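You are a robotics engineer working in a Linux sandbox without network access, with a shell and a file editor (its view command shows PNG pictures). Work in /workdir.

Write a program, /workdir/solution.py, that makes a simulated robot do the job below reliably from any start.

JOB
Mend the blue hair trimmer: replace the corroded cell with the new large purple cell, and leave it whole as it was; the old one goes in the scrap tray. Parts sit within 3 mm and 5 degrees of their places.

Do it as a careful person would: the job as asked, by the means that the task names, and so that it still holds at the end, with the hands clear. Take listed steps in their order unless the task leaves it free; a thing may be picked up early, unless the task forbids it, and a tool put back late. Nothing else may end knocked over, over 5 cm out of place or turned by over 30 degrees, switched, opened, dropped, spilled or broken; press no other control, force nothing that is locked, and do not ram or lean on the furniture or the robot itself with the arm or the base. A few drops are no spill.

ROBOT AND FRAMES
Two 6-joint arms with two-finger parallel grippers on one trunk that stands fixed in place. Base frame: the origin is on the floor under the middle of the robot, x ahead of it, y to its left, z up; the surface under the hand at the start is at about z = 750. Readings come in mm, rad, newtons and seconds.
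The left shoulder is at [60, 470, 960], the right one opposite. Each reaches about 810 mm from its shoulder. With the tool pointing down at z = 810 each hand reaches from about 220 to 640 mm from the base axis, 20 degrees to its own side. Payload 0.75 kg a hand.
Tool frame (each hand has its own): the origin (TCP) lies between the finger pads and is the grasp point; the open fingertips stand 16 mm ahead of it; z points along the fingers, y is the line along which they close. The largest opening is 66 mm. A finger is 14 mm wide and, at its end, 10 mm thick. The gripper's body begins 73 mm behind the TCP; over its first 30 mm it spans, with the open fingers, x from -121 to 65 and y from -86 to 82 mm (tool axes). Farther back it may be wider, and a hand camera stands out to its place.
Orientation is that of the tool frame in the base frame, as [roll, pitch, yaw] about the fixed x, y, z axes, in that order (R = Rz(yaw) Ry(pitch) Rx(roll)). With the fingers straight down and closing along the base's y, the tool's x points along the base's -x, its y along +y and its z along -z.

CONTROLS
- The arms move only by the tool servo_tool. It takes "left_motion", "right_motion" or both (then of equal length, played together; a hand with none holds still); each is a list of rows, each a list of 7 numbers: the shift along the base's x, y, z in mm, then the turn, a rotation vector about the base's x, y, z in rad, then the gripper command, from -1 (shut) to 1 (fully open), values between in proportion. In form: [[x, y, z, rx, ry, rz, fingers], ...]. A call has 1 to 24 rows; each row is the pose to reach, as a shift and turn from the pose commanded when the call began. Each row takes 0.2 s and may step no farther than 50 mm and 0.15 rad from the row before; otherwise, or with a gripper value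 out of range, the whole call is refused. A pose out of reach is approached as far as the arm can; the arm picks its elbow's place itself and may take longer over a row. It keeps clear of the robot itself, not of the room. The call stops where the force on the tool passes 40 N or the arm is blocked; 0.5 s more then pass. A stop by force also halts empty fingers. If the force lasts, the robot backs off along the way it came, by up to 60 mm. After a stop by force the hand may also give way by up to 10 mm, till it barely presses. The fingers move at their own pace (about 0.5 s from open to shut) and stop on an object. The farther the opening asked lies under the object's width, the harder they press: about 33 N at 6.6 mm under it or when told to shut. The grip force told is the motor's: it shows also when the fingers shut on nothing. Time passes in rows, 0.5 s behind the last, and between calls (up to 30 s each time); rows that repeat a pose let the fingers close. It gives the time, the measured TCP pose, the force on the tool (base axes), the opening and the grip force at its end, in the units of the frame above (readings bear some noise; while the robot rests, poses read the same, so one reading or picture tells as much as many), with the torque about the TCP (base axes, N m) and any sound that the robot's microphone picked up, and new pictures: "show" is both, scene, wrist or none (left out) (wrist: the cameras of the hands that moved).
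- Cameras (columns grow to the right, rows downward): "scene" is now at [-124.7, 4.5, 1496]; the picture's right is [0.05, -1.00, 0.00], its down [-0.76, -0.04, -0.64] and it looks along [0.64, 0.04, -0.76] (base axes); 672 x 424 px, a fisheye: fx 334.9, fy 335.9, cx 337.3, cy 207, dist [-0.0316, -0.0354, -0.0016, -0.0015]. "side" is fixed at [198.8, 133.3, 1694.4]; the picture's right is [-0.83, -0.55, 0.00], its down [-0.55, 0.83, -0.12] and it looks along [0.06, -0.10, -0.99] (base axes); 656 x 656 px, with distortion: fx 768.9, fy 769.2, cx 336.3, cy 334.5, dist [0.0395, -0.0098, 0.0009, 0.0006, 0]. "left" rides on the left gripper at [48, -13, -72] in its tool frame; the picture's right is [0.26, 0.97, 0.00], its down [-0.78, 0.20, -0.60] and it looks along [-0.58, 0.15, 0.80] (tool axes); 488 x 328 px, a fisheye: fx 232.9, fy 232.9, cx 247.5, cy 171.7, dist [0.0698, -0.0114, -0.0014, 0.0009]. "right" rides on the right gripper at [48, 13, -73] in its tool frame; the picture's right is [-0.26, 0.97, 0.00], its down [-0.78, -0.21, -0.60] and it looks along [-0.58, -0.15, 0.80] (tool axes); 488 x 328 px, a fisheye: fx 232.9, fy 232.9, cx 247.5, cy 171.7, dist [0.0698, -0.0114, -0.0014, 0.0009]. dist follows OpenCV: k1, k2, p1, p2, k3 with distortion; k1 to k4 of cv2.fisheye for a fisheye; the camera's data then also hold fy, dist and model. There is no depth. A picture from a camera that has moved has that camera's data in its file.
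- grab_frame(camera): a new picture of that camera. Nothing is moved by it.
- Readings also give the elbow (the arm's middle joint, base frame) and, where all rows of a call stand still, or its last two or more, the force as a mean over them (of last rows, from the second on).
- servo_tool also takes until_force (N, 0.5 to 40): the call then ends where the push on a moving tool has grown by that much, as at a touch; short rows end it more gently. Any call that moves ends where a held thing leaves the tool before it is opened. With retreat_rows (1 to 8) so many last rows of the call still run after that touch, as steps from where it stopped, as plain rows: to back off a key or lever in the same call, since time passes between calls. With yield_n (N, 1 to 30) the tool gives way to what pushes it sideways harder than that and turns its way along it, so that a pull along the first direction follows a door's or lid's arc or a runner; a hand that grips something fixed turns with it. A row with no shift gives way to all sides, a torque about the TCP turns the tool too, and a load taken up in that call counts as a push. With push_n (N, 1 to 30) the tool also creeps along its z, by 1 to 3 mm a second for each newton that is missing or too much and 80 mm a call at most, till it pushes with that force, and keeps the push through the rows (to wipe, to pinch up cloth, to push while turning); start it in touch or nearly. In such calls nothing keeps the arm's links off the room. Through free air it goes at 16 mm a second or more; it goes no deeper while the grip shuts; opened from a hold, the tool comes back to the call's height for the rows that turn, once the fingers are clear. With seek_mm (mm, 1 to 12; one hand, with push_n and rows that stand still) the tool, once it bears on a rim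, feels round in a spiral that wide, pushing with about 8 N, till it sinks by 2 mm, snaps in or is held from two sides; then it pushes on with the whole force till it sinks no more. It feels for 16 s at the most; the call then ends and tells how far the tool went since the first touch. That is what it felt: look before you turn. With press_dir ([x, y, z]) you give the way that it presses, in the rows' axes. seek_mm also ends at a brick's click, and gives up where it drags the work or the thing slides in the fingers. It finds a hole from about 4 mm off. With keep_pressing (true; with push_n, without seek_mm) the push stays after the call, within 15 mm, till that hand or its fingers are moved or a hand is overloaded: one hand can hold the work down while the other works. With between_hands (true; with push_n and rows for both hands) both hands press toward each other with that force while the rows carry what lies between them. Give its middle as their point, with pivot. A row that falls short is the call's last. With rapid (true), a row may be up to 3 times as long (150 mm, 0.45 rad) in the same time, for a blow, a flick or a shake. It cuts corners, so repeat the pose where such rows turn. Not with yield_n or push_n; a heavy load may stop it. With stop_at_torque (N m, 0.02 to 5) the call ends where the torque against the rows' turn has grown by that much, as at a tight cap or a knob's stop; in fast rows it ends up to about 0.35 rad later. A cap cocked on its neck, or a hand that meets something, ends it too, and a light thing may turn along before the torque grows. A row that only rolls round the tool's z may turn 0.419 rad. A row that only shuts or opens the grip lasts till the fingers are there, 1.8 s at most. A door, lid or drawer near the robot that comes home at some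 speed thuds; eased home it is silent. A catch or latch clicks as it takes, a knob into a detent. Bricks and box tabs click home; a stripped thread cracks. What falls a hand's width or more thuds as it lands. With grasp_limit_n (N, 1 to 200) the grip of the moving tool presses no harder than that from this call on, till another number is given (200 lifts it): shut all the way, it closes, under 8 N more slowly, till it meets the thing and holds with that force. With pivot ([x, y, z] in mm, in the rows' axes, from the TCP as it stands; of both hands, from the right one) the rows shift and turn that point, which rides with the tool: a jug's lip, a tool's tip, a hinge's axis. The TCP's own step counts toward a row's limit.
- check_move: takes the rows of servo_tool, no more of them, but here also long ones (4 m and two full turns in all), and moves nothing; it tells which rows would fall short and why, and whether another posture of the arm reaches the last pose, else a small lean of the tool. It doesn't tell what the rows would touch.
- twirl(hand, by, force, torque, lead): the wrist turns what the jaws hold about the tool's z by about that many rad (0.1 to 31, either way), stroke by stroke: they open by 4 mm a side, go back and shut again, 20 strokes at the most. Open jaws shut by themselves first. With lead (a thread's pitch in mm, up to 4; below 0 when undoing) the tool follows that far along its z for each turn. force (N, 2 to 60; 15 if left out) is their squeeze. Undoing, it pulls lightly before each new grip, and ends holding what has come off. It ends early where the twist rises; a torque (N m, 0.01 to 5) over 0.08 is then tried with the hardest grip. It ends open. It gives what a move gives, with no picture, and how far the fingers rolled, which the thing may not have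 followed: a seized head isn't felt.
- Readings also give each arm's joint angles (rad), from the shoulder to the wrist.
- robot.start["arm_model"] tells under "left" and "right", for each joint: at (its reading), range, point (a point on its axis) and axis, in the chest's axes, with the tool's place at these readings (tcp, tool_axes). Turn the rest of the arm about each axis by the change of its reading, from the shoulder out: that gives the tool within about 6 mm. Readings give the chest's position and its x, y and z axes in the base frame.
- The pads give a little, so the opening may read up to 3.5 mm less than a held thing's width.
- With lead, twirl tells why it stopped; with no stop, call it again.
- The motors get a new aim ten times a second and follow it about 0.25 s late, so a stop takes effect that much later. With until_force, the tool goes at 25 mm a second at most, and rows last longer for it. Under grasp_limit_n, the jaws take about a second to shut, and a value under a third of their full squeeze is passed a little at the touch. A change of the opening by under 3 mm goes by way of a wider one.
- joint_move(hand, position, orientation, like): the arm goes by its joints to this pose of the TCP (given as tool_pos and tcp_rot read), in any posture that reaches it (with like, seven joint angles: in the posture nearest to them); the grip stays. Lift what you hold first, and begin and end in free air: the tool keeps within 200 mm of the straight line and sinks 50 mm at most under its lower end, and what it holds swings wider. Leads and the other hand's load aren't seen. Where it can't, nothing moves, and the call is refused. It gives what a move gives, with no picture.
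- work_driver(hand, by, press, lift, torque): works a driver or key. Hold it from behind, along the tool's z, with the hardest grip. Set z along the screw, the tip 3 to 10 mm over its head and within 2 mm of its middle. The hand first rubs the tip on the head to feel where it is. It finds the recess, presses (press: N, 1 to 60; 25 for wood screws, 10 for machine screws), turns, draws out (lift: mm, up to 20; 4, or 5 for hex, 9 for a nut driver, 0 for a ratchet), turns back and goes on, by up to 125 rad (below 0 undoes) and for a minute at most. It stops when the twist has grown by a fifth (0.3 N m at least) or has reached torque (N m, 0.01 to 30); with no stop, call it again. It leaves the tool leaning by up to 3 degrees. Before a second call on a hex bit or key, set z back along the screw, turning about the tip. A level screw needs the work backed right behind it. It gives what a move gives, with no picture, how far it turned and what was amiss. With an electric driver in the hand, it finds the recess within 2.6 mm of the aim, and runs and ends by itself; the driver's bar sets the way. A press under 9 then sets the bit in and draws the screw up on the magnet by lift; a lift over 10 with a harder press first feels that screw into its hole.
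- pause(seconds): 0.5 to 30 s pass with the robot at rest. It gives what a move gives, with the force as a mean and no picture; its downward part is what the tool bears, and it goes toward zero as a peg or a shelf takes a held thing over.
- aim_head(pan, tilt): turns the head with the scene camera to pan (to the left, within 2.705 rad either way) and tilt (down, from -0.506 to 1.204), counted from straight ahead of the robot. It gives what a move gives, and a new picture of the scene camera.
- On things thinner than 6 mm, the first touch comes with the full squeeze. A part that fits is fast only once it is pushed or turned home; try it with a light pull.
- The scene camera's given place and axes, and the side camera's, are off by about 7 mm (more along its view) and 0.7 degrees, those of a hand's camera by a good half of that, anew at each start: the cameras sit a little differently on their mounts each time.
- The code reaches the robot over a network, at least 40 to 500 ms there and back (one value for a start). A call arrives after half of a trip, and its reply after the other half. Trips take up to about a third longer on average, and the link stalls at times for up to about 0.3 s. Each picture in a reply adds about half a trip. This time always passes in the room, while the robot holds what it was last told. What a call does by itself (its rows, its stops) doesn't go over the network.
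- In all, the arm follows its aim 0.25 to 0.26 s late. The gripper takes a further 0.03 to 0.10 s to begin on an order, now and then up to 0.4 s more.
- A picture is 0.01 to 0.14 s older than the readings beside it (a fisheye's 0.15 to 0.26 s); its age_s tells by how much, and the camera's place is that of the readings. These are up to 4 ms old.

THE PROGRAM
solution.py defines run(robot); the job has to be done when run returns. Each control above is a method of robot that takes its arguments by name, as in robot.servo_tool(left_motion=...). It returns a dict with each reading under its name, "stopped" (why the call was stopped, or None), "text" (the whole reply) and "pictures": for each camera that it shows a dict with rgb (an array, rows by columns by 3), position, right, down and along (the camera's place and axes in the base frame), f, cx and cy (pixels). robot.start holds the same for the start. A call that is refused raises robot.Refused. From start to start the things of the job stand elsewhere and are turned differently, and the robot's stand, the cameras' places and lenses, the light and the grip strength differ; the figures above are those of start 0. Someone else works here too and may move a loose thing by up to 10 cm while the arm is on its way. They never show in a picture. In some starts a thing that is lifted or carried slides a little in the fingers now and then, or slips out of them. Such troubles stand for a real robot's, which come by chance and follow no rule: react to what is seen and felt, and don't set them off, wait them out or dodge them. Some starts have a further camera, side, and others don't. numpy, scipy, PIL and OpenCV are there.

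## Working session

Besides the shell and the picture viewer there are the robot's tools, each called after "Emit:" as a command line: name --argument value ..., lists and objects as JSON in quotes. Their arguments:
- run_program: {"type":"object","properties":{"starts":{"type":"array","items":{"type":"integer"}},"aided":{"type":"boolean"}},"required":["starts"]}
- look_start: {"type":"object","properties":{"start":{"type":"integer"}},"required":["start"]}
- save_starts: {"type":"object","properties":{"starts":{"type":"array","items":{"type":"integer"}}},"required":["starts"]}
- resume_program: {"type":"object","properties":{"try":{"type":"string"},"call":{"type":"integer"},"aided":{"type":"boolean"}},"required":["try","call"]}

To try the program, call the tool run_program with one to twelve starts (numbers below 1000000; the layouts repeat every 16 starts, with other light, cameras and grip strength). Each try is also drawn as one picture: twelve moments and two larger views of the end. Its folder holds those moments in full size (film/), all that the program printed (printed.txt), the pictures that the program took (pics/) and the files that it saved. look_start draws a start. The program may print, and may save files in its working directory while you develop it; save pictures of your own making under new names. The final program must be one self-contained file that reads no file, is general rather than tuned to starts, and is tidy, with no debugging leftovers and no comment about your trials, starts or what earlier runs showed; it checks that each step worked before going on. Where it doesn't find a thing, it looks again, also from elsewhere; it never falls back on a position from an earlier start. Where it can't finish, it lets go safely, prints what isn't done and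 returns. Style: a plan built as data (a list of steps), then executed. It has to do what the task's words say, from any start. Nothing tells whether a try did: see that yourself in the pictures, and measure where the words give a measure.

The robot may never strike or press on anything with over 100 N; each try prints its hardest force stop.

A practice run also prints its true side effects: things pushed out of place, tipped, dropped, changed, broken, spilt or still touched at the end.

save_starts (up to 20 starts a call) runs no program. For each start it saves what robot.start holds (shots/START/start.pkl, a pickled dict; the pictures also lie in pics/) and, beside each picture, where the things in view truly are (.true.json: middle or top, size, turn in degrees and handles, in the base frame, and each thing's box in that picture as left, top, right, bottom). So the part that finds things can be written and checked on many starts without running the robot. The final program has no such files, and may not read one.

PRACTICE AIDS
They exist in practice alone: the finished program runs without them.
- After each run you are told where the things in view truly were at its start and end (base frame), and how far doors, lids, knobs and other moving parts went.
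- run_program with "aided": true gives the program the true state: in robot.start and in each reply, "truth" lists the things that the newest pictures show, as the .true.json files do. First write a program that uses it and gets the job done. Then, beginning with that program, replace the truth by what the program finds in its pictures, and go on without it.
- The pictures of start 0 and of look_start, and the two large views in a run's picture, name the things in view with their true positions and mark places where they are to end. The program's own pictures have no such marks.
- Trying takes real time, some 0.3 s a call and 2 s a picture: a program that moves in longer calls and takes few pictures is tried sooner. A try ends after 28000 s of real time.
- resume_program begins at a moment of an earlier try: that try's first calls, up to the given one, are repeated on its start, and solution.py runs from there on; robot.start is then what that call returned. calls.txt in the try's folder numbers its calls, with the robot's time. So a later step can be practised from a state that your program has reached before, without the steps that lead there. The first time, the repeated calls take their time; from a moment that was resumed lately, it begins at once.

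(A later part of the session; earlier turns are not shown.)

```bash
cd /workdir && cat mont.py | head -30; cat src/h_hand.py
```

```text
import sys,cv2,numpy as np,glob,os
def mont(fs,out,cols=3,scale=1.0):
    ims=[]
    for f in fs:
        im=cv2.imread(f); im=cv2.resize(im,None,fx=scale,fy=scale,interpolation=cv2.INTER_CUBIC if scale>1 else cv2.INTER_AREA)
        cv2.putText(im,'/'.join(f.split('/')[-3::2]),(5,16),0,0.5,(0,255,0),1); ims.append(im)
    H=max(i.shape[0] for i in ims); W=max(i.shape[1] for i in ims)
    ims=[cv2.copyMakeBorder(i,0,H-i.shape[0],0,W-i.shape[1],0) for i in ims]
    while len(ims)%cols: ims.append(ims[0]*0)
    cv2.imwrite(out,np.vstack([np.hstack(ims[i:i+cols]) for i in range(0,len(ims),cols)]))
if __name__=='__main__': mont(sys.argv[3:],'v/m.png',int(sys.argv[1]),float(sys.argv[2]))


# ---------------------------------------------------------------- hands

HOVER = 80.0
CARRY_HEIGHT = 45.0
EMPTY_WIDTH = 10.0
HARD_PRESS = 25.0  # a force reading at which pressing goes no further


# frame: the tool's pose in the thing's frame; opening: before closing; width: as read when holding;
# cost: how much less it is liked; roll: by how much the thing has to roll into the closing fingers;
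# route: tool poses, in the frame of the thing's goal, that turn it over on the way there.
class Grasp(namedtuple("Grasp", "frame opening width cost roll route", defaults=(0.0, 0.0, ()))):
    @property
    def aim(self):
        """The tool's pose in the thing's frame before the fingers close."""
        return turned(self.frame, (self.roll, 0, 0), transform(self.frame, FINGERTIPS - (0, 0, 4)))


class Hand(Arm):
    """An arm with its camera and with what it holds."""

    def __init__(self, rig, side):
        super().__init__(rig, side)
        self.given_mount = inverse(self.read_pose) @ View(rig.reply["pictures"][side]).pose
        self.mount, self.mount_samples = self.given_mount, []
        self.load = self.grasp = self.held = None
        outward = 1 if side == "left" else -1
        self.rest = tool_pose((270, 400 * outward, 960), -0.4 * outward)
        self.parked = False

    def send(self, commands):
        self.parked = False
        super().send(commands)
        if self.load and self.width < EMPTY_WIDTH:
            raise Failure(f"the {self.load.name} has slipped out of the fingers")

    def look(self, at_load=False):
        """A picture from the hand, with the camera's corrected pose and with what is in the way masked."""
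        view = self.rig.picture(self.side)
        if self.width > 60 and len(self.mount_samples) < 7:
            self.measure_mount(view)
        view.pose = self.pose @ self.mount
        for hand in self.rig.hands:
            if apart(self.pose, hand.pose)[0] < 200:
                for finger in finger_solids(hand.width):
                    view.hide(finger, hand.pose)
        if self.load and not at_load:
            view.hide(Solid(self.load.shape.hull), self.pose @ self.held)
        return view

    def measure_mount(self, view):
        """Where the camera really sits, from where it sees the fingertips."""
        result = best_fit(view, finger_edges(self.width), inverse(self.given_mount),
                          (4, 4, 4, 0.003, 0.003, 0.003), lattice((12, 9, 12), (1.5, 1.5, 1.5)))
        if result.share > 0.7:
            self.mount_samples.append(difference(self.given_mount, inverse(result.seen)))
            self.mount = moved(self.given_mount, np.median(self.mount_samples, axis=0))

    def match(self, view, shape, frame, askew=False):
        """Fit a shape to a picture near a pose."""
        tilt = self.rig.belief.tilt_doubt(self) + 0.015 + 0.1 * askew
        roll = 0.001 if shape.round else tilt
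        shifts = lattice((20, 20, 20 if askew else 12), (2, 2, 4))
        result = best_fit(view, shape.edges, inverse(view.pose) @ frame, (20, 20, 8, roll, tilt, 0.1),
                          shifts, np.radians([-7, -3.5, 0, 3.5, 7]))
        if shape.round:
            other_way = fit(view, shape.edges, result.seen @ END_FOR_END, (2, 2, 2, roll, 0.03, 0.03))
            result = other_way if other_way.share > result.share + 0.03 else result
        return result._replace(share=0.0, count=0) if miscoloured(view, shape, result.seen) else result

    def find(self, thing, view=None, earlier=0):
        """Look for a thing where it was, then round about. Finding it also corrects the readings.

        What is found is averaged with so many earlier looks, if it agrees with them.
        """
        view = view or self.look()
        self.rig.belief.drift(self)
        best = self.match(view, thing.shape, thing.pose, thing.askew)
        if best.share < 0.8 and (thing.shape.round or not thing.askew):
            for frame in itertools.chain(*sightings(view, thing.shape, within(150, thing.pose[:3, 3]), 2)):
                result = self.match(view, thing.shape, frame, thing.askew)
                lead = 0.05 if apart(thing.pose, frame)[1] < 1.5 else 0.18
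                if result.share > max(best.share + lead, 0.7) and result.count > 0.7 * best.count:
                    best = result
        self.rig.note(self, view, thing, best)
        many_faint_edges = thing.shape.colour == "black" and best.count >= 110
        if best.share < (0.5 if many_faint_edges else 0.6):
            return False
        found = view.pose @ best.seen
        distance, turn = apart(thing.pose, found)
        if distance > 30 or turn > 0.25 or thing.askew:
            thing.put(found)
        thing.lost = False
        self.rig.belief.update(self, thing, found, best.information, 1 / (1 + earlier * (distance < 8)))
        return True

    def study(self, thing):
        """Work out from three sides how the cover or the closed trimmer has fallen."""
        start, views = self.pose, [self.look()]
        for angle in (0.45, -0.45):
            path = self.level_path(self.pose, turned(start, thing.pose[:3, 0] * angle, thing.pose[:3, 3]))
            if path:
                self.follow(path)
                views.append(self.look())
        thing.put(fallen_pose(views, thing.shape, thing.pose))
        return self.find(thing, views[-1])

    def track(self, thing, tolerance, sure=True):
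        """See that a thing still lies within so many mm of where it was taken to be."""
        before = thing.pose
        if not self.find(thing) and sure:
            thing.lost = True
            raise Failure(f"the {thing.name} isn't where it was")
        distance, turn = apart(before, thing.pose)
        if distance > tolerance or turn > 0.35:
            raise Failure(f"the {thing.name} lies elsewhere")

    def check_load(self):
        """Measure how the held thing sits in the fingers; False if that can't be made out."""
        view = self.look(at_load=True)
        roll = 0.001 if self.load.shape.round else 0.03
        result = best_fit(view, self.load.shape.edges, inverse(self.mount) @ self.held,
                          (10, 2, 6, roll, 0.15, 0.03), lattice((14, 2, 8), (2, 2, 2)))
        self.rig.note(self, view, self.load, result)
        if result.share >= 0.5:
            self.held = self.mount @ result.seen
        return result.share >= 0.5

    def confirm_load(self):
        if not self.check_load():
            raise Failure(f"the {self.load.name} doesn't sit in the fingers as it should")

    def hover(self, target):
        """Go, open, from anywhere to a pose over the bench."""
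        self.rise()
        self.grip(FULL_OPENING)
        self.swing(target)

    def rise(self):
        """Get clear of the things on the bench: up, then back along the fingers."""
        lacking = BENCH_Z + 52 - self.pose[2, 3]
        if lacking > 3:
            self.line(drawn_up(self.pose, lacking), step=8)
        lacking = BENCH_Z + 90 - self.pose[2, 3]
        if lacking > 10 and self.margin(backed(self.pose, lacking + 10)) > 0:
            self.line(backed(self.pose, lacking + 10))

    def park(self):
        if not self.parked:
            if self.pose[2, 3] < BENCH_Z + 140:
                self.hover(self.rest)
            self.jump(self.rest)
            self.parked = True

    def approach(self, thing, frame, opening):
        """Bring the tool to a pose in a thing's frame, looking at the thing all the way down."""
        self.hover(backed(thing.pose @ frame, HOVER))
        self.track(thing, 35)
        self.grip(opening or FULL_OPENING)
        self.line(drawn_up(thing.pose @ frame, 30))
        self.track(thing, 15)
        self.grip(opening)
        self.line(drawn_up(thing.pose @ frame, 24))
        self.settle(drawn_up(thing.pose @ frame, 22))
        self.line(thing.pose @ frame, step=6)

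    def take(self, thing, grasp):
        """Close the fingers on a thing."""
        try:
            self.approach(thing, grasp.aim, grasp.opening)
            self.track(thing, 8, sure=False)
            self.settle(thing.pose @ grasp.aim)
            self.rig.tell(self, "at grasp", thing.pose @ grasp.aim)
            if (self.pose - thing.pose @ grasp.aim)[2, 3] > 3 + 3 * thing.askew:
                raise Hindered(f"the fingers don't get round the {thing.name}")
        except Hindered:
            self.rig.snags.append(thing.pose @ grasp.aim)
            raise
        self.grip(0)
        self.rig.tell(self, "gripped", thing.pose @ grasp.aim)
        if abs(self.width - grasp.width) > 2.5:
            thing.lost = True
            raise Failure(f"the fingers didn't close on the {thing.name}")
        thing.put(thing.pose, 4)

    def adopt(self, thing, grasp):
        """From now on a thing goes with the fingers."""
        self.load, self.grasp, self.held, thing.pose = thing, grasp, inverse(grasp.frame), None

    def lift(self, thing, grasp):
        self.adopt(thing, grasp)
        self.line(raised(self.pose, CARRY_HEIGHT), step=10)
        self.check_load()

    def carry(self, place):
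        """Take the held thing to a pose, keeping it level."""
        path = self.level_path(self.pose, place @ inverse(self.held))
        if path is None:
            raise Failure(f"the {self.load.name} can't be carried there")
        self.follow(path)

    def carry_near(self, frame, place):
        """Take the held thing to a place in a frame, or as near along its x as the arm gets; False if nowhere."""
        for x in (0, 20, -20, 40, -40, 65, -65, 90, -90):
            tool = frame @ shifted(place, (x, 0, 0)) @ inverse(self.held)
            path = self.margin(tool) > 0.01 and self.level_path(self.pose, tool)
            if path:
                self.follow(path)
                return True
        return False

    def sight(self, target, places, sure=True):
        """Carry the held thing to places in the frame of another thing, and see from there where that lies."""
        for _ in range(3):
            before, seen = target.pose, 0
            for place in places:
                if self.carry_near(target.pose, place):
                    seen += self.find(target, earlier=seen)
                if apart(before, target.pose)[0] > 30:
                    break
            else:
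                if seen:
                    return True
                break
        if sure:
            target.lost = True
            raise Failure(f"the {target.name} isn't where it was")
        return False

    def lower(self, place, heights, give):
        """Let the held thing down by steps until it is held up by so many mm; gives its height over a pose."""
        target = place @ inverse(self.held)
        for height in heights:
            self.line(raised(target, height), step=8)
            self.rig.tell(self, f"lower {height}", target)
            if self.pose[2, 3] - target[2, 3] - height > give + 3 * (self.reading("force")[2] < 3):
                break
        return self.pose[2, 3] - target[2, 3]

    def push_home(self, most_force):
        """Press down harder and harder, until a step past the snap or up to so many newtons."""
        for _ in range(most_force // 4):
            snapped = self.rig.snapped
            self.press(4)
            self.rig.tell(self, "press", self.pose)
            if snapped or self.reading("force")[2] > HARD_PRESS:
                break

    def let_go(self, clearance=12.0):
        """Stop pressing, open by so many mm, and rise."""
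        self.load = None
        self.relax()
        self.grip(min(max(self.opening, self.width + clearance), FULL_OPENING))
        self.rise()

    def put_down(self, goal, askew=False):
        """Bring the held thing to a pose and leave it there; it lies askew if that isn't on the bench."""
        try:
            if self.grasp.route and not askew:
                self.turn_over(goal)
            else:
                self.set_down(goal, askew)
        except Hindered:
            self.rig.taken.append(goal[:2, 3])
            raise

    def set_down(self, goal, askew):
        """Let the held thing down until it rests, let go, and see it lie there."""
        thing = self.load
        self.carry(raised(goal, CARRY_HEIGHT))
        measured = self.check_load()
        heights = (14, 7, 3, -1, -5, -9, -13)
        height = self.lower(goal, heights if measured else (35, 28, 21) + heights, 3)
        if measured and height > 11 + 4 * len(self.rig.taken):
            self.line(raised(goal @ inverse(self.held), CARRY_HEIGHT))
            raise Hindered(f"something is in the way of the {thing.name}")
        thing.lost = not measured or height > 11
        thing.askew = askew or thing.lost
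        thing.put(goal, 5)
        self.let_go()
        if not thing.lost:
            self.track(thing, 50)

    def turn_over(self, goal):
        """Lead the held cover along the route that lays it the right way up."""
        cover, tools = self.load, [goal @ tool for tool in self.grasp.route]
        self.carry(tools[0] @ self.held)
        self.follow(tools[1:])
        self.rig.tell(self, "turned over", tools[-1])
        cover.askew = cover.lost = True
        cover.put(goal)
        self.let_go()

    def shove(self, thing, touch, way, force):
        """Move the shut fingertips a level way from a pose at a thing, pressing down with so many newtons."""
        self.approach(thing, touch, 0)
        self.settle(thing.pose @ touch)
        thing.lost = True
        self.press(force)
        end = self.pose[:3, 3] + way
        for _ in range(2):
            rest = (end - self.pose[:3, 3]) * (1, 1, 0)
            self.send([shifted(self.command, rest * share) for share in np.linspace(0, 1, int(norm(rest) / 4) + 2)])
        self.rig.tell(self, "dragged", shifted(thing.pose @ touch, way))
        self.let_go()
        thing.put(shifted(thing.pose, way))


class Rig:
    """The robot, its latest readings, and what it has heard and felt.

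    snapped: whether the part being worked on is snapped in, by the sounds; taken: places where something was in
    the way of a held thing; snags: tool poses that a hand didn't get to.
    """

    def __init__(self, robot):
        self.robot = robot
        self.reply = robot.start
        self.snapped = True
        self.taken, self.snags = [], []
        self.belief = Belief()
        self.hands = [Hand(self, "left"), Hand(self, "right")]

    def call(self, name, **arguments):
        self.reply = self.listen(getattr(self.robot, name)(**arguments))
        return self.reply

    def picture(self, camera):
        return View(self.listen(self.robot.grab_frame(camera=camera))["pictures"][camera])

    def listen(self, reply):
        heard = str(reply.get("heard"))
        if "snap" in heard or "pop" in heard:
            self.snapped = heard.rfind("snap") > heard.rfind("pop")
        return reply

    def note(self, *details):
        pass

    def tell(self, *details):
        pass
```

```bash
cd /workdir && python - <<'E'
import cv2, numpy as np
d='runs/056_start135/pics/'
ims=[cv2.imread(d+n) for n in ('004_scene.png','007_left.png','011_left.png','018_left.png')]
s=ims[0][130:294,220:464]; s=cv2.resize(s,(488,328),interpolation=cv2.INTER_CUBIC)
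cv2.imwrite('/tmp/m.png',np.vstack([np.hstack([s,ims[1]]),np.hstack(ims[2:4])]))
E
```

```text
(no output)
```

View /tmp/m.png

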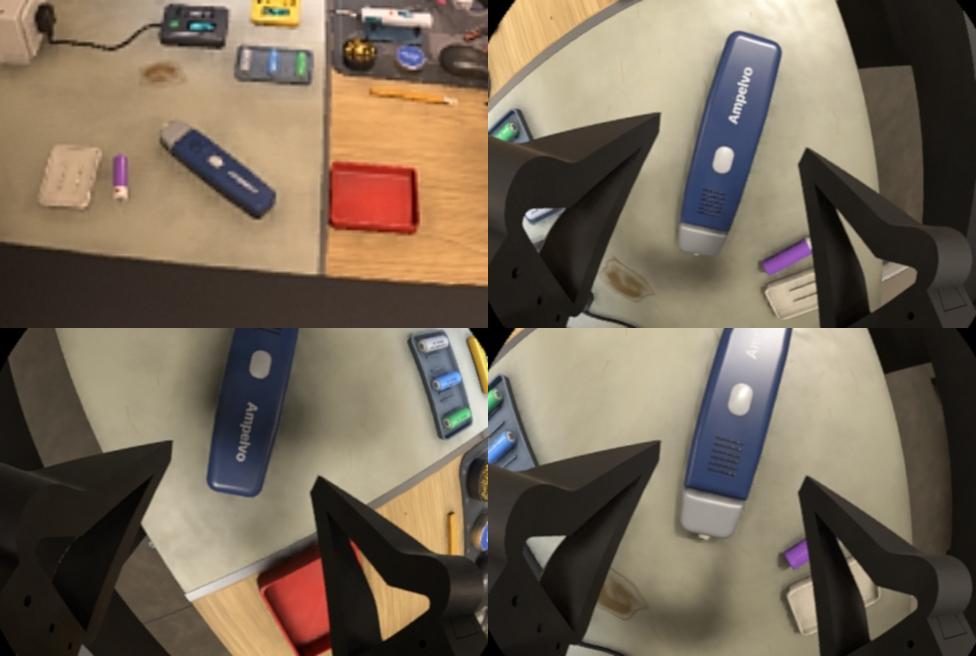

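```bash
cd /workdir && cat src/c_camera.py src/d_fit.py src/e_top.py; cat runs/056_start135/pics/007_left.json | head -c 900
```

```text
# ---------------------------------------------------------------- cameras

class View:
    """A picture with its lens model and the camera's pose as the robot reads it."""

    def __init__(self, picture):
        self.rgb = picture["rgb"].astype(np.float32)
        self.tone = np.sqrt(self.rgb + 4)
        axes = np.array([picture["right"], picture["down"], picture["along"]], float).T
        self.pose = pose(picture["position"], Rotation.from_matrix(axes).as_matrix())
        self.focal = np.array([picture["f"], picture.get("fy", picture["f"])], float)
        self.centre = np.array([picture["cx"], picture["cy"]], float)
        self.dist = np.r_[np.array(picture.get("dist", ()), float), np.zeros(5)][:5]
        self.fisheye = picture.get("model") == "fisheye"
        self.hidden = np.zeros(self.rgb.shape[:2], np.uint8)

    def hide(self, solid, frame):
        """Leave out of account what a solid at a pose covers."""
        self.hidden |= cv2.dilate(solid.mask(self, inverse(self.pose) @ frame), np.ones((9, 9)))

    def project(self, points):
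        """Pixels of points given in the camera's frame."""
        x, y, z = np.moveaxis(points, -1, 0)
        k = self.dist
        if self.fisheye:
            radius = np.hypot(x, y) + 1e-9
            angle = np.minimum(np.arctan2(radius, z), 1.45)
            a = angle * angle
            scale = angle * (1 + a * (k[0] + a * (k[1] + a * (k[2] + a * k[3])))) / radius
            u, v = x * scale, y * scale
        else:
            x, y = x / np.maximum(z, 1), y / np.maximum(z, 1)
            a = np.minimum(x * x + y * y, 1.5)
            scale = 1 + a * (k[0] + a * (k[1] + a * k[4]))
            u = x * scale + 2 * k[2] * x * y + k[3] * (a + 2 * x * x)
            v = y * scale + k[2] * (a + 2 * y * y) + 2 * k[3] * x * y
        return np.stack([u, v], -1) * self.focal + self.centre

    def sample(self, image, pixels, outside=0):
        """Values of an image at a 2-D array of pixel positions."""
        return cv2.remap(image, pixels.astype(np.float32), None, cv2.INTER_LINEAR,
                         borderMode=cv2.BORDER_CONSTANT, borderValue=(outside,) * 3)


# ---------------------------------------------------------------- fitting shapes to pictures

def densify(line, spacing=1.0):
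    along = np.r_[0, np.cumsum(np.linalg.norm(np.diff(line[:, :3], axis=0), axis=1))]
    places = np.linspace(0, along[-1], int(along[-1] / spacing) + 2)
    return np.stack([np.interp(places, along, column) for column in line.T], 1)


class Solid:
    """A convex part. Its outline is an edge, across which the colour changes by `tint` going in."""

    def __init__(self, points, tint=None, behind=()):
        self.points, self.tint, self.behind = np.asarray(points, float), tint, behind

    def curve(self, seen):
        rays = unit(transform(seen, self.points))
        axis = unit(unit(rays.min(0) + rays.max(0)) + unit(rays.mean(0)))
        side = unit(np.cross(axis, (0.3, 0.9, -0.3)))
        flat = rays @ np.stack([side, np.cross(axis, side)], 1) / np.maximum(rays @ axis, 0.02)[:, None]
        order = cv2.convexHull(flat.astype(np.float32), returnPoints=False)[:, 0]
        points = densify(self.points[np.r_[order, order[0]]])
        return points, np.ones(len(points), bool)

    def mask(self, view, seen):
        image = np.zeros(view.rgb.shape[:2], np.uint8)
        pixels = view.project(transform(seen, self.curve(seen)[0]))
        return cv2.fillPoly(image, [np.round(pixels).astype(np.int32)], 1)


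class Seam:
    """A line on a surface; seen from outside, the colour to its right differs by `tint`."""

    def __init__(self, points, normals, tint, behind=()):
        line = densify(np.hstack([points, np.broadcast_to(normals, np.shape(points))]))
        self.points, self.normals, self.tint, self.behind = line[:, :3], unit(line[:, 3:]), tint, behind

    def curve(self, seen):
        toward_camera = unit(inverse(seen)[:3, 3] - self.points)
        return self.points, (toward_camera * self.normals).sum(1) > 0.25


def edge_points(view, features, seen):
    """Points about 4 pixels apart on the visible edges: 3-D places, image normals, tints."""
    height, width = view.hidden.shape
    found = []
    for feature in features:
        points, visible = feature.curve(seen)
        pixels = view.project(transform(seen, points))
        steps = np.gradient(pixels, axis=0)
        along = np.cumsum(np.linalg.norm(steps, axis=1))
        visible = visible & (np.diff(along // 4, prepend=0) > 0)
        blocked = view.hidden
        for solid in feature.behind:
            blocked = blocked | cv2.dilate(solid.mask(view, seen), np.ones((3, 3)))
        column, row = np.round(pixels).astype(int).T
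        visible &= (column > 2) & (column < width - 3) & (row > 2) & (row < height - 3)
        visible[visible] = blocked[row[visible], column[visible]] == 0
        normals = unit(steps[visible]) @ np.array([[0, 1], [-1, 0]])
        tints = np.tile(feature.tint if feature.tint is not None else (0, 0, 0), (visible.sum(), 1))
        found.append(np.hstack([points[visible], normals, tints]))
    found = np.vstack(found)
    return found[:, :3], found[:, 3:5], found[:, 5:]


def match_edges(view, pixels, normals, tints, reach):
    """How far along each normal the best edge lies, and how much it counts (0 to 1)."""
    offsets = np.arange(-reach - 1.5, reach + 1.51, 0.5)
    tangents = normals[:, ::-1] * (1, -1)
    lines = pixels[:, None] + offsets[None, :, None] * normals[:, None]
    colours = sum(view.sample(view.tone, lines + side * tangents[:, None]) for side in (-1.3, 0, 1.3)) / 3
    change = colours[:, 4:] - colours[:, :-4]
    offsets = offsets[2:-2]
    strength = np.where(tints.any(1)[:, None], np.einsum("nkc,nc->nk", change, tints),
                        np.linalg.norm(change, axis=2) / 1.7)
    before, middle, after = strength[:, :-2], strength[:, 1:-1], strength[:, 2:]
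    peaks = (middle > before) & (middle >= after) & (middle > 0)
    merit = peaks * np.sqrt(np.abs(middle)) * np.exp(-0.5 * (offsets[1:-1] / (0.7 * reach)) ** 2)
    rows, best = np.arange(len(pixels)), merit.argmax(1)
    before, middle, after = before[rows, best], middle[rows, best], after[rows, best]
    fraction = 0.5 * (before - after) / np.minimum(before - 2 * middle + after, -1e-6)
    weights = peaks[rows, best] * np.clip((middle - 0.25) / 0.9, 0, 1)
    return offsets[1:-1][best] + 0.5 * np.clip(fraction, -1, 1), weights


Fit = namedtuple("Fit", "seen share count information")


def fit(view, features, guess, spread):
    """Refine a thing's pose in the camera's frame.

    `spread` is how uncertain the guess is: three shifts and three turns in the thing's own axes.
    Gives the pose, the share and number of its edges that were found, and what they tell of it.
    """
    seen = guess
    stiffness = np.diag(1 / np.asarray(spread, float) ** 2)
    for reach in (7, 5, 4, 3, 3, 2.5):
        points, normals, tints = edge_points(view, features, seen)
        if len(points) < 10:
            return Fit(guess, 0.0, 0, None)
        pixels = view.project(transform(seen, points))
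        offsets, weights = match_edges(view, pixels, normals, tints, reach)
        slopes = np.stack([((view.project(transform(seen, points + 0.1 * axis)) - pixels) * normals).sum(1)
                           for axis in np.eye(3)], 1) / 0.1
        jacobian = np.hstack([slopes, np.cross(points, slopes)])
        pull = difference(np.eye(4), inverse(seen) @ guess)
        step = np.zeros(6)
        for scale in np.array([0.6, 0.4, 0.3, 0.25, 0.25]) * reach:
            misses = offsets - jacobian @ step
            trust = weights / (1 + (misses / scale) ** 2) ** 2 / max(1.0, scale) ** 2
            step = np.linalg.solve(jacobian.T * trust @ jacobian + stiffness,
                                   jacobian.T * trust @ offsets + stiffness @ pull)
        seen = seen @ moved(np.eye(4), step)
    good = (weights > 0.2) & (np.abs(offsets - jacobian @ step) < 1.2)
    return Fit(seen, good.sum() / max(len(good), 40), int(good.sum()), jacobian.T * trust @ jacobian)


def best_fit(view, features, guess, spread, shifts, yaws=(0.0,)):
    """Like `fit`, but first looks for the thing at these shifts and yaws from the guess."""
    points, normals, tints = edge_points(view, features, guess)
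    tinted = np.flatnonzero(tints.any(1))
    if len(tinted) < 12:
        return Fit(guess, 0.0, 0, None)
    chosen = tinted[::max(1, len(tinted) // 60)]
    points, normals, tints = points[chosen], normals[chosen], tints[chosen]
    contrast = []
    for yaw in yaws:
        pixels = view.project(transform(guess, points @ rotation(UP * yaw).T + shifts[:, None]))
        change = view.sample(view.tone, pixels + 3 * normals) - view.sample(view.tone, pixels - 3 * normals)
        contrast.append(np.clip((change * tints).sum(2), -1, 2).mean(1))
    contrast = np.array(contrast)
    best = Fit(guess, 0.0, 0, None)
    for nudge in (None, None, None, (0, 0, 5), (0, 0, -5), (0, 2, 0), (0, -2, 0)):
        if nudge is None:
            turn, place = np.unravel_index(contrast.argmax(), contrast.shape)
            contrast[:, np.linalg.norm(shifts - shifts[place], axis=1) < 4] = -9
            start = pose(shifts[place], rotation(UP * yaws[turn]))
        else:
            so_far = inverse(guess) @ best.seen
            start = pose(so_far[:3, 3] + nudge, rotation(UP * yaw_of(so_far)))
        best = max(best, fit(view, features, guess @ start, spread), key=lambda result: result.share)
        if best.share > 0.88 or (nudge and best.share < 0.4):
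            break
    return best


def lattice(reaches, steps):
    """A grid of shifts about zero."""
    axes = [np.arange(-(reach // step), reach // step + 1) * step for reach, step in zip(reaches, steps)]
    return np.stack(np.meshgrid(*axes), -1).reshape(-1, 3)


# ---------------------------------------------------------------- searching the bench from above

MAP_STEP = 2.5
MAP_CORNER = np.array([170.0, -650.0])
MAP_POINTS = MAP_CORNER + MAP_STEP * np.moveaxis(np.mgrid[:220, :520], 0, -1)


def top_view(view, z):
    """Log colours of the level plane at a height, on the map's grid, and where the picture shows it."""
    pixels = view.project(transform(inverse(view.pose), np.dstack([MAP_POINTS, np.full(MAP_POINTS.shape[:2], z)])))
    return np.log(view.sample(view.rgb, pixels) + 8), view.sample(np.float32(view.hidden == 0), pixels) > 0.99


def likeness(colour, logs, shown):
    """How much (0 to 1) each point of a top view has the named colour."""
    red, blue = logs[..., 0] - logs[..., 1], logs[..., 2] - logs[..., 1]
    magenta = np.clip(np.minimum(red, blue) / 0.2, 0, 1)
    bluish = np.clip((blue - red + 0.2) / 0.3, 0, 1)
    measures = {
        "blue": lambda: (blue - red) / 0.3 - magenta,
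        "black": lambda: np.maximum(np.minimum((np.percentile(logs[shown, 1], 70) - logs[..., 1] - 0.6) / 0.5,
                                               (0.5 - blue + red) / 0.2), magenta),
        "grey": lambda: np.maximum((blue - red + 0.22) / 0.18, magenta),
        "purple": lambda: magenta * bluish,
        "pink": lambda: magenta * (1.2 - bluish),
        "red": lambda: np.minimum((red - 0.45) / 0.25, (blue + 0.7 * red) / 0.2 - 0.5) - magenta,
        "white": lambda: (logs.min(2) - cv2.blur(logs.min(2), (15, 15))) / 0.3,
    }
    return np.float32(np.clip(measures[colour](), 0, 1) * shown)


def colour_at(view, seen, middle, reaches):
    """The log colour of a level patch of a thing; not a number if it is mostly hidden."""
    pixels = view.project(transform(seen, lattice(reaches, (3, 3, 1))[None] + middle))
    shown = view.sample(np.float32(view.hidden == 0), pixels) > 0.99
    return np.median(np.log(view.sample(view.rgb, pixels)[shown] + 8), 0) if shown.mean() > 0.3 else np.full(3, np.nan)


def colour_cast(view):
    """The log ratio of blue to red that the grey fingers have in a hand's picture."""
    return np.median(np.log(view.rgb[view.hidden > 0] + 8) @ (-1, 0, 1))


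def miscoloured(view, shape, seen):
    """Whether the colours speak against a fit that the edges allow.

    The two cells differ only in colour; the closed trimmer's blue has to stop at the nose, not at the tail.
    """
    if shape.round:
        red, green, blue = colour_at(view, seen, (-2, 0, 0), (12, 3, 0))
        bluish = blue - red - colour_cast(view)
        return min(red, blue) < green + 0.05 or (bluish < 0.22 if shape.colour == "purple" else bluish > 0.33)
    if shape is not CLOSED:
        return False
    nose, front, back, tail = (colour_at(view, seen, (x, 0, 26.5), (6, 12, 0)) @ (-1, 0, 1)
                               for x in (-71, -50, 55, 76))
    return front - nose < 0.06 or back - tail > 0.25


def covered(points, first, last, half_width):
    """Which points, given in a thing's frame, lie on a rectangle along its x."""
    return (points[..., 0] >= first) & (points[..., 0] <= last) & (np.abs(points[..., 1]) <= half_width)


def within(distance, point):
    """The map's points that lie within a distance of a point."""
    return np.linalg.norm(MAP_POINTS - point[:2], axis=2) < distance


def mean_over(grid, mask):
    return cv2.filter2D(grid, -1, np.float32(mask / mask.sum()), borderType=cv2.BORDER_REPLICATE)


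def sightings(view, shape, region, count):
    """Where in a region a picture shows a shape's colours, the likeliest first: a pose for each way round."""
    colour, first, last, half_width, height = shape.body
    logs, shown = top_view(view, shape.rest_z + height)
    body, half_length = likeness(colour, logs, shown), (last - first) / 2
    possible = np.where(shown, body, np.float32(0.15))
    size = int(math.hypot(half_length + 15, half_width + 15) / MAP_STEP)
    offsets = MAP_STEP * np.moveaxis(np.mgrid[-size:size + 1, -size:size + 1], 0, -1)
    best, yaws = np.zeros_like(body), np.zeros_like(body)
    for yaw in np.radians(range(0, 180, 5)):
        points = offsets @ rotation(UP * yaw)[:2, :2]
        inner = covered(points, -half_length, half_length, half_width)
        around = (covered(points, -half_length - 14, half_length + 14, half_width + 14)
                  & ~covered(points, -half_length - 4, half_length + 4, half_width + 4))
        score = (mean_over(possible, inner) - 1.5 * mean_over(body, around)) * region
        yaws[score > best] = yaw
        best = np.maximum(best, score)

    def marked(frame):
        local = (MAP_POINTS - frame[:2, 3]) @ frame[:2, :2]
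        return likeness(shape.mark[0], logs, shown)[covered(local, *shape.mark[1:])].sum() if shape.mark else 0

    found = []
    while len(found) < count and best.max() > 0.2:
        index = np.unravel_index(best.argmax(), best.shape)
        both = [flat_pose(*MAP_POINTS[index], yaws[index] + turn, shape.rest_z) @ pose((-(first + last) / 2, 0, 0))
                for turn in (0, math.pi)]
        found.append(sorted(both, key=marked, reverse=True))
        best[within(half_length + 20, MAP_POINTS[index])] = 0
    return found


def blueness(view):
    """How blue (1) or not (-1) each pixel of a hand's picture is, beside the grey of the fingers."""
    ratio = np.log((view.rgb[..., 2] + 8) / (view.rgb[..., 0] + 8))
    return np.float32(np.clip((ratio - colour_cast(view) - 0.3) / 0.15, -1, 1))


def fallen_pose(views, shape, guess):
    """The pose of the cover or the closed trimmer, whichever way up it lies, from several pictures of a hand.

    From starts all the way round, the cover's outline is moved onto the blue. The edges and the white button
    choose among the results.
    """
    hull, button = COVER.hull[::2] - COVER.middle, lattice((6, 3, 0), (3, 3, 1)) + BUTTON.points.mean(0)
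    blues = [cv2.morphologyEx(cv2.medianBlur(blueness(view), 3), cv2.MORPH_CLOSE, np.ones((13, 13)))
             * (view.hidden == 0) for view in views]
    scale = np.array([1, 1, 1, 0.01, 0.01, 0.01])

    def mismatch(change, start):
        total = 0.0
        for view, blue in zip(views, blues):
            pixels = view.project(transform(inverse(view.pose) @ moved(start, change * scale), hull))
            mask = cv2.fillConvexPoly(np.zeros_like(view.hidden), cv2.convexHull(np.int32(pixels + 0.5)), 1)
            total -= cv2.mean(blue, mask)[0] * cv2.countNonZero(mask)
        return total

    def merit(view, result):
        blue = view.sample(blueness(view) * (view.hidden == 0), view.project(transform(result.seen, button[None])))
        return result.count * result.share - 20 * blue.mean() * BUTTON.curve(result.seen)[1].all()

    results = []
    for yaw, roll in itertools.product((0, math.pi), np.radians(range(0, 360, 45))):
        start = raised(guess, 10) @ pose(COVER.middle, rotation(UP * yaw) @ rotation((roll, 0, 0)))
        change = optimize.minimize(mismatch, np.zeros(6), (start,), "Nelder-Mead", options=dict(
            initial_simplex=12 * np.eye(7, 6), xatol=0.5, fatol=20, maxfev=400)).x
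        frame = moved(start, change * scale) @ pose(-COVER.middle)
        fits = [best_fit(view, shape.edges, inverse(view.pose) @ frame, (5, 5, 5, 0.15, 0.06, 0.05),
                         lattice((4, 4, 4), (2, 2, 2))) for view in views]
        results.append((sum(map(merit, views, fits)), views[-1].pose @ fits[-1].seen))
    return max(results, key=lambda result: result[0])[1]


def bare_bench(view):
    """The map's points that show bare bench: large, bright, even areas and the joints between them."""
    logs, shown = top_view(view, BENCH_Z + 4)
    logs = cv2.GaussianBlur(logs, (0, 0), 0.8)
    slope = np.hypot(*np.gradient(logs, axis=(0, 1))).max(2)
    warm = logs[..., 2] - logs[..., 0] < 0.05
    even = shown & warm & (slope < 0.035) & (logs[..., 1] > np.percentile(logs[shown, 1], 80) - 0.8)
    labels, _ = ndimage.label(ndimage.binary_opening(even, iterations=2))
    largest = np.argsort(-np.bincount(labels.ravel(), minlength=3)[1:])[:2] + 1
    gaps = [ndimage.distance_transform_edt(labels != label) if (labels == label).sum() > 2500
            else np.full(labels.shape, 99.0) for label in largest]
    bare = (np.minimum(*gaps) <= 2) | (gaps[0] + gaps[1] <= 11)
    specks, _ = ndimage.label(~bare)
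    return bare | (np.bincount(specks.ravel())[specks] < 40)


def at_points(grid, points):
    """A map's values at points."""
    index = np.clip(np.round((points[..., :2] - MAP_CORNER) / MAP_STEP).astype(int), 0, np.array(grid.shape) - 1)
    return grid[index[..., 0], index[..., 1]]


def footprint(thing, border=0.0):
    """The map's points that a thing stands over, or that lie within so many mm of it."""
    corners = (transform(thing.pose, thing.shape.hull)[:, :2] - MAP_CORNER) / MAP_STEP
    mask = np.zeros(MAP_POINTS.shape[:2], np.uint8)
    cv2.fillConvexPoly(mask, cv2.convexHull(np.int32(np.round(corners[:, ::-1]))), 1)
    return ndimage.distance_transform_edt(mask == 0) * MAP_STEP <= border


class Room:
    """How much free bench there is round each point: what is bare, less the given things and taken places."""

    def __init__(self, bare, things, taken, snags):
        self.snags = snags
        for point in taken:
            bare = bare & ~within(60, point)
        clear = np.ones_like(bare)
        for thing in things:
            clear &= ~footprint(thing)
        depth = ndimage.distance_transform_edt
        self.free, self.clear = (MAP_STEP * (depth(mask) - depth(~mask)) for mask in (bare & clear, clear))

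    def spots(self, shape, near, shunned=None):
        """(cost, pose) of the free places for a shape that leave room to work on the thing `shunned`.

        Cheap ones are roomy, like the pose `near`, toward the middle of the bench, and reached over free bench.
        """
        low, high = shape.hull.min(0), shape.hull.max(0)
        free = np.where(footprint(shunned, high[1] + 33), 0, self.free) if shunned else self.free
        spine = np.linspace(low[0] + high[1], high[0] - high[1], 7)
        ways = lattice((400, 600, 0), (20, 20, 1))[:, :2]
        places, lengths = near[:2, 3] + ways, np.linalg.norm(ways, axis=1)
        passed = transform(near, np.outer(spine, (1, 0, 0)))[:, :2] + np.linspace(0, ways, 12)[:, :, None]
        costs = (lengths * (1 / 120 + (at_points(self.free, passed).min(2) < high[1]).mean(0) / 90)
                 + (np.maximum(np.abs(places[:, 1]) - 180, 0) / 60) ** 2)
        for turn in np.radians(range(-180, 180, 10)):
            axes = rotation(UP * (yaw_of(near) + turn))
            gaps = at_points(free, places[:, None] + spine[:, None] * axes[:2, 0]).min(1) - high[1]
            totals = costs + abs(turn) + (np.maximum(45 - gaps, 0) / 12) ** 2
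            for place, cost in zip(places[gaps > 8], totals[gaps > 8]):
                yield cost, pose((*place, shape.rest_z), axes)
{"position": [341.1, 32.2, 937.3], "right": [-0.932, 0.3537, 0.0789], "down": [0.3584, 0.8672, 0.3459], "along": [0.0539, 0.3506, -0.9349], "f": 232.9, "cx": 247.5, "cy": 171.7, "fy": 232.9, "dist": [0.0698, -0.0114, -0.0014, 0.0009], "model": "fisheye", "age_s": 0.203}
```

```bash
cd /workdir && cat src/e_shapes.py; cat dev.py | head -120; cat devsol.py
```

```text
# ---------------------------------------------------------------- shapes (mm)
# The trimmer's frame lies on the bench under its middle, x toward the tail; the cover shares it.
# A cell's frame is at its middle, with the white plus end toward -x.

DARKER = (-0.33, -0.33, -0.33)
BRIGHTER = (0.33, 0.33, 0.33)
LESS_RED = (-0.7, -0.3, 0.0)
MORE_RED = (0.7, 0.3, 0.0)
BLUER = (-0.9, 0.0, 0.55)
BODY_HALF_WIDTH = CubicSpline((-59.5, -30, 0, 30, 60, 90), (21.2, 22.57, 22.36, 22.25, 21.1, 19.2))
RIM_Z = 11.5
CELL_SEAT = pose((52.3, 0, 13))


# edges: what is fitted to a picture; hull: points round the thing; rest_z: its frame's height on the
# bench; body: (colour, from x, to x, half width, height) of the patch that it is sought by; mark: the
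# like of a patch that tells its ends apart; doubt: how well a fit can tell its three shifts and three turns.
class Shape(namedtuple("Shape", "edges hull rest_z body mark doubt")):
    @property
    def colour(self):
        return self.body[0]

    @property
    def round(self):
        return self.colour in ("pink", "purple")

    @property
    def middle(self):
        return (self.hull.min(0) + self.hull.max(0)) / 2


def body_outline(inset):
    corner, radius = np.linspace(math.pi / 2, 0, 7), 8 - inset
    x = np.r_[np.linspace(-59.5, 83.5, 14), 85.5 + radius * np.cos(corner)]
    return np.c_[x, BODY_HALF_WIDTH(x) - 8 + radius * np.r_[np.ones(14), np.sin(corner)]]


def nose_outline(inset):
    corner, radius = np.linspace(0, math.pi / 2, 7), 8.2 - inset
    x = np.r_[-82.3 - radius * np.cos(corner), -59.5]
    return np.c_[x, np.interp(x, (-88, -59.5), (19.3, 21.7)) - 8.2 + radius * np.r_[np.sin(corner), 1]]


def rounded(side_z, face_z):
    """(height, inset) pairs of a rounded edge between a side and the top or bottom face."""
    return [(side_z + (face_z - side_z) * math.sin(angle), abs(face_z - side_z) * (1 - math.cos(angle)))
            for angle in np.linspace(0, math.pi / 2, 6)]


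def housing(outline, levels):
    half = np.array([(x, y, z) for z, inset in levels for x, y in outline(inset)])
    return np.vstack([half, half * (1, -1, 1)])


def patch(first, last, half_width, z, radius=0.5):
    """A closed clockwise line round a level rectangle with rounded corners."""
    angles = np.linspace(0, math.pi / 2, 6)
    x, y = (last - first) / 2 - radius * (1 - np.sin(angles)), half_width - radius * (1 - np.cos(angles))
    x, y = np.r_[x, x[::-1], -x, -x[::-1], x[0]], np.r_[y, -y[::-1], -y, y[::-1], y[0]]
    return np.c_[x + (first + last) / 2, y, np.full(len(x), z)]


def cylinder(first, last, radius, z=0.0, flat=0.0):
    angles = np.linspace(0, 2 * math.pi, 33)
    y = radius * np.cos(angles) + flat * np.sign(np.cos(angles))
    return np.vstack([np.c_[np.full(33, x), y, z + radius * np.sin(angles)] for x in (first, last)])


def ring(x, radius, z, tint):
    points = cylinder(x, x, radius, z)[:33][::-1]
    return Seam(points, points - (x, 0, z), tint)


NOSE = housing(nose_outline, rounded(5, 0) + rounded(22.3, 26))
BUTTON = Seam(patch(-7.6, 12.8, 6.6, 29.2, 6.3), UP, MORE_RED)


def closed_trimmer():
    body = housing(body_outline, rounded(5, 0) + rounded(23, 27))
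    edges = [Solid(body, LESS_RED, [Solid(NOSE + (1.5, 0, 0))]),
             Solid(NOSE, None, [Solid(body - (1.5, 0, 0))]),
             Seam([(-59.5, -17.5, 27), (-59.5, 17.5, 27)], UP, LESS_RED), BUTTON]
    x = np.linspace(-58, 84, 15)
    for side in (1, -1):
        line = np.c_[x, side * BODY_HALF_WIDTH(x), np.full(15, RIM_Z)]
        edges.append(Seam(line[::side], (0, side, 0), (-0.3, 0, 1.0)))
    return Shape(edges, np.vstack([body, NOSE]), BENCH_Z,
                 ("blue", -59, 93, 20, 23), ("grey", -88, -63, 17), (0.3, 0.3, 0.5, 0.02, 0.008, 0.005))


def loose_cover():
    body = housing(body_outline, [(RIM_Z, 0)] + rounded(23, 27))
    return Shape([Solid(body, BLUER), BUTTON], body, BENCH_Z - 9.7,
                 ("blue", -59, 93, 20, 23), ("white", -6, 11, 5), (0.3, 0.3, 0.6, 0.03, 0.008, 0.005))


def open_trimmer(loaded):
    body = housing(body_outline, rounded(5, 0) + [(RIM_Z, -0.2)])
    nose = Solid(NOSE, None, [Solid(body - (1.5, 0, 0))])
    motor = Solid(cylinder(-47.5, -10.9, 10.6, 11.5, 3.8), BRIGHTER, [nose])
    cell = [Solid(cylinder(19.8, 84.7, 9.5, 13), (0.6, 0, 0.3))] if loaded else []
    contact = Solid(np.vstack([patch(14.6, 18.1, 7.1, z) for z in (8, 17.3)]), (1.0, -0.5, -0.5), [motor] + cell)
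    side = np.c_[body_outline(1.8), np.full(21, RIM_Z)]
    edges = [nose, motor, contact,
             Solid(body, DARKER, [Solid(NOSE + (1.5, 0, 0)), motor] + cell),
             Seam(np.vstack([side, side[::-1] * (1, -1, 1)]), UP, DARKER, [motor, nose] + cell),
             Seam(patch(-7.9, 12.5, 14.3, 7.7), UP, (-0.5, 0, 1.0), [motor, contact] + cell),
             Seam(patch(-2.7, 7.3, 5, 15.2), UP, (0.6, 0.3, 0), [motor, contact])]
    if loaded:
        edges += cell + [ring(34.1, 9.5, 13, (0.5, -1.5, 0.5))]
    else:
        edges += [Seam(patch(33.4, 44.1, 5.8, 1.5), UP, BRIGHTER, [motor, contact]),
                  Seam(patch(44.1, 71.5, 4.5, 1.5), UP, DARKER, [motor, contact])]
    return Shape(edges, np.vstack([body, NOSE]), BENCH_Z,
                 ("black", -59, 92, 21, 11), ("blue", -8, 12, 13), (0.3, 0.3, 0.6, 0.04, 0.01, 0.005))


def loose_cell(colour):
    sleeve = Solid(cylinder(-17.4, 32.5, 8.9), (0.7, -1.5, 0.8), [Solid(cylinder(-31.6, -16.4, 8.9))])
    cap = Solid(cylinder(-31.6, -17.4, 8.9), None, [Solid(cylinder(-18.4, 32.5, 8.9))])
    return Shape([sleeve, cap, ring(-17.4, 8.9, 0, (0, -1, 0))], cylinder(-32.5, 32.5, 9), BENCH_Z + 9,
                 (colour, -17, 32, 7.5, 2), ("white", -31, -19, 7), (0.3, 0.3, 0.8, 3.0, 0.03, 0.008))


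END_FOR_END = turned(pose(), UP * math.pi, (7.55, 0, 0))  # a cell turned about the middle of its sleeve


def scrap_tray():
    walls = np.vstack([patch(-58, 58, 46, z, 8) for z in (0, 24)])
    return Shape([Solid(walls, (0.7, -1.0, -0.2))], walls, BENCH_Z,
                 ("red", -56, 56, 44, 15), None, (2, 2, 15, 0.1, 0.1, 0.03))


CLOSED, LOADED, EMPTY, COVER = closed_trimmer(), open_trimmer(True), open_trimmer(False), loose_cover()
# A cover on its back has a shape of its own, whose frame is turned over so that its z points up again.
UPTURN = turned(pose(), (math.pi, 0, 0), COVER.middle)
UPTURNED = COVER._replace(edges=[Solid(transform(UPTURN, COVER.hull), BLUER)], mark=None)


def tilt_of(shape, frame):
    """How far a shape at a pose is from lying level; a cell's roll doesn't count."""
    return math.asin(abs(frame[2, 0])) if shape.round else math.acos(min(frame[2, 2], 1))


def finger_edges(width):
    """The fingertips' outline as the hand's camera sees it, in the tool frame."""
    edges = []
    for side in (1, -1):
        line = np.array([(14.8, 16.3, -15), (8.9, 0.5, 17), (-1.5, 0.5, 15.8), (-19.9, 5.6, -35)])
        line = ((line + (0, width / 2, 0)) * (1, side, 1))[::-side]
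        for start, end in zip(line, line[1:]):
            trim = 1.2 * unit(end - start)
            edges.append(Seam([start + trim, end - trim], (0.5, 0, -0.85), DARKER))
    return edges


def finger_solids(width):
    tip = np.array([(14.8, 16.3, -15), (8.9, 0.5, 17), (-1.5, 0.5, 15.8), (-19.9, 5.6, -35),
                    (-30, 8, -62), (20, 6, -35), (24, 40, -45), (20, 40, -70)])
    return [Solid((tip + (0, width / 2, 0)) * (1, side, 1)) for side in (1, -1)]
import glob,pickle,sys,os,traceback,time
for _f in sorted(glob.glob('/workdir/src/*.py')): exec(compile(open(_f).read(),_f,'exec'),globals())
job_run=run
np.set_printoptions(precision=1,suppress=True,linewidth=190)
def _slim(r):
    if not r.get('pictures'): return r
    return {**r,'pictures':{c:{**p,'rgb':p['rgb'].astype(np.uint8)} for c,p in r['pictures'].items()}}
class Proxy:
    def __init__(s,r): s._r=r; s.start=r.start; s.Refused=r.Refused; s.log=[]; s.last=r.start
    def __getattr__(s,n):
        def f(**k):
            r=getattr(s._r,n)(**k); s.log.append((n,k,r))
            if 't' in r: s.last=r
            if r.get('heard') or r.get('stopped') or 'out of reach' in r['text']:
                print(f'[{len(s.log)}] !! t={r.get("t")}',[x for x in r['text'].split('\n') if not x.startswith(('left_','right_','t:','chest','head')) and 'joints allow' not in x])
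            return r
        return f
    def truth(s,name):
        for r in [l[2] for l in s.log[::-1]]+[s.start]:
            for t in r.get('truth') or []:
                if t['name']==name and 'centre' in t: return t
def tell(rig,arm,tag='',target=None):
    r=rig.reply; n=len(rig.robot.log)
    if tag=='plan':
        g=target.grasp; print(f"[{n}] plan {arm.side[0]} cost {target.cost:.1f} grasp {g.frame[:3,3]} axis {g.frame[:3,2]*10} roll {g.roll} goal {target.goal[:3,3]} {np.degrees(yaw_of(target.goal)):.0f}"); return
    e=difference(target,arm.pose); T=getattr(rig,'frame',None)
    ax=rotation(UP*(yaw_of(target)+math.pi))
    print(f"[{n}] {tag} {arm.side[0]} t={r['t']} e={e[:3]@ax} {np.degrees(e[3:])@ax} F={np.array(arm.reading('force'))@ax} w={arm.width} m={arm.margin(arm.pose):.2f}")
Rig.tell=tell
def harness(fn):
    def run(robot):
        px=Proxy(robot); old=sys.stdout; sys.stdout=open('out.txt','w',buffering=1); err=None; t0=time.time()
        try: fn(px)
        except Exception: err=traceback.format_exc(); print(err)
        print('END calls',len(px.log),'t',px.last['t'],'real',round(time.time()-t0),'cpu',round(time.process_time()))
        sys.stdout=old
        pickle.dump((px.start,px.log),open('log.pkl','wb')); pickle.dump(NOTES,open('notes.pkl','wb'))
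        L=open('out.txt').read().split('\n')
        print('\n'.join(f'{k}'+(f' x{n}' if n>1 else '') for k,g in itertools.groupby(l[:110] for l in L if l.startswith(('Trouble','Done','Not done','END'))) for n in [len(list(g))]))
        if err: print(err[-700:])
    return run
def overlay(v,feats,seen,s=2,im=None,gamma=0.6):
    if im is None: im=cv2.resize((255*(v.rgb/255)**gamma).astype(np.uint8),None,fx=s,fy=s,interpolation=cv2.INTER_CUBIC)
    P,N,T=edge_points(v,feats,seen)
    if len(P)==0: return im
    px=v.project(transform(seen,P)); o,w=match_edges(v,px,N,T,2.5)
    for p,oo,ww in zip(px,o,w):
        q=np.round(((p+.5)*s-.5)).astype(int); im[max(q[1],0):q[1]+2,max(q[0],0):q[0]+2]=(0,255,0) if ww>.2 and abs(oo)<1.2 else (255,0,0)
    return im
NOTES=[]
def shape_name(t): return 'closed' if t.shape is CLOSED else 'loaded' if t.shape is LOADED else 'empty' if t.shape is EMPTY else t.name.split()[0]
def _note(rig,arm,view,thing,res):
    seen,share,count=res[:3]; nm=shape_name(thing)
    n=len(rig.robot.log); f=view.pose@seen
    if thing is arm.load:
        d=difference(np.eye(4),inverse(arm.held)@arm.mount@seen); print(f'[{n}] held {arm.side[0]} {nm} {share:.2f}/{count} d={d[:3]} {np.degrees(d[3:])} w={arm.width}')
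    else:
        d=difference(np.eye(4),inverse(thing.pose)@f); print(f'[{n}] see {arm.side[0]} {nm} {share:.2f}/{count} at {f[:3,3]} {np.degrees(yaw_of(f)):.1f} d={d[:3]} {np.degrees(d[3:])} err={arm.offset} {np.degrees(rotation_vector(arm.turn))}')
    os.makedirs('ov',exist_ok=True); cv2.imwrite(f'ov/{n:03d}_{nm}.jpg',overlay(view,thing.shape.edges,seen)[...,::-1])
    NOTES.append(dict(n=n,hand=arm.side,name=nm,seen=seen,share=share,count=count,mount=arm.mount,vp=view.pose,hidden=np.packbits(view.hidden>0),held=thing is arm.load,prior=thing.pose))
Rig.note=_note
_attempt=Job.attempt
def attempt(job,step):
    robot=job.rig.robot; job.rig.robot=None; n=len(robot.log)
    shp=job.trimmer.shape; job.trimmer.shape=shape_name(job.trimmer)
    pickle.dump(job,open(f'ck_{step.__name__}.pkl','wb')); job.rig.robot=robot; job.trimmer.shape=shp
    print(f'STEP {step.__name__} log {n} t {job.rig.reply["t"]}')
    return _attempt(job,step)
Job.attempt=attempt
def resume(px,path,stepname):
    job=pickle.load(open(f'/workdir/runs/{path}/ck_{stepname}.pkl','rb')); job.rig.robot=px; job.rig.reply={**job.rig.reply,**px.start}
    job.trimmer.shape={'closed':CLOSED,'loaded':LOADED,'empty':EMPTY}[job.trimmer.shape]
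    names=[s.__name__ for _,s in PLAN]
    for name,step in PLAN[names.index(stepname):]:
        if not job.attempt(step): job.attempt(Job.clear_hands); print('Not done',name); return
    print('Done')
def commands_at(path,n):
    start,log=pickle.load(open(f'/workdir/runs/{path}/log.pkl','rb'))
    P=lambda r,s: pose(r[s+'_tool_pos'],Rotation.from_euler('xyz',r[s+'_tcp_rot']).as_matrix())
    c={s:P(start,s) for s in ('left','right')}; op={}
    for name,k,r in log[:n]:
        for s in c:
            if name=='servo_tool' and s+'_motion' in k: c[s]=moved(c[s],np.array(k[s+'_motion'][-1][:6])); op[s]=(k[s+'_motion'][-1][6]+1)*33
            if name=='joint_move' and k['hand']==s: c[s]=pose(k['position'],Rotation.from_euler('xyz',k['orientation']).as_matrix())
            if r.get('stopped'): c[s]=P(r,s)
    return c,op
def truth_line(px,tag,names=('purple','shell','cover')):
    r=px.grab_frame(camera='scene')
    print('Done',tag,[(t['name'][6:12],t['centre'],t.get('yaw'),t.get('tilt')) for t in r.get('truth',[]) if any(k in t['name'] for k in names) and 'centre' in t])
def tru(px,name):
    t=px.truth(name)
    return f"{[int(v) for v in t['centre']]} y{t.get('yaw')} t{t.get('tilt')}" if t else '?'
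def drop(hand,way):
    w=hand.width; g=lambda o: float(np.clip(2*o/66-1,-1,1))
    rows=[[*map(float,way*k),0,0,0,g(o)] for k,o in ((1,0),(2,w+10),(3,w+10),(3,w+10),(3,w+10))]
    r=hand.rig.call('servo_tool',**{hand.side+'_motion':rows}); hand.command=shifted(hand.command,way*3)
    if r['stopped']: hand.command=hand.read_pose
    load,hand.load=hand.load,None; hand.send([hand.command]*4); hand.load=load
def recover(job,step):
    for attempt in range(ATTEMPTS):
        try: job.clear_hands(); step(); return True
        except (Failure,job.rig.robot.Refused) as f: print(f'Trouble: {f}')
    return False
def flips():
    out=[]
    for end in (1,-1):
        for lean in (0.55,0.4):
            g=overturning_grasp(end,lean); out.append(g._replace(route=g.route[:23]))
    return out
def drill_cover(px,count=8,flip=(3,)):
    rng=np.random.default_rng(int(abs(px.start['left_tool_pos'][0]*1000))+SEED)
    job=Job(px); cover=job.cover; job.attempt(Job.survey); job.attempt(Job.take_cover_off)
    edge=2.5*ndimage.distance_transform_edt(job.bare)
    for i in range(count):
        for _ in range(100):
            off=flat_pose(rng.uniform(-60,60),rng.uniform(-50,50),rng.uniform(-0.4,0.4),0); a=rng.uniform(0,6.28); way=np.array([math.cos(a),math.sin(a),0])*12
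            if at_points(edge,(job.trimmer.pose@off)[:3,3]+3*way)>70: break
        try:
            job.need(job.trimmer); goal=job.trimmer.pose@off
            if i in flip and not cover.seated:
import sys; sys.path.insert(0,'/workdir')
import dev
run=dev.harness(dev.job_run)
```

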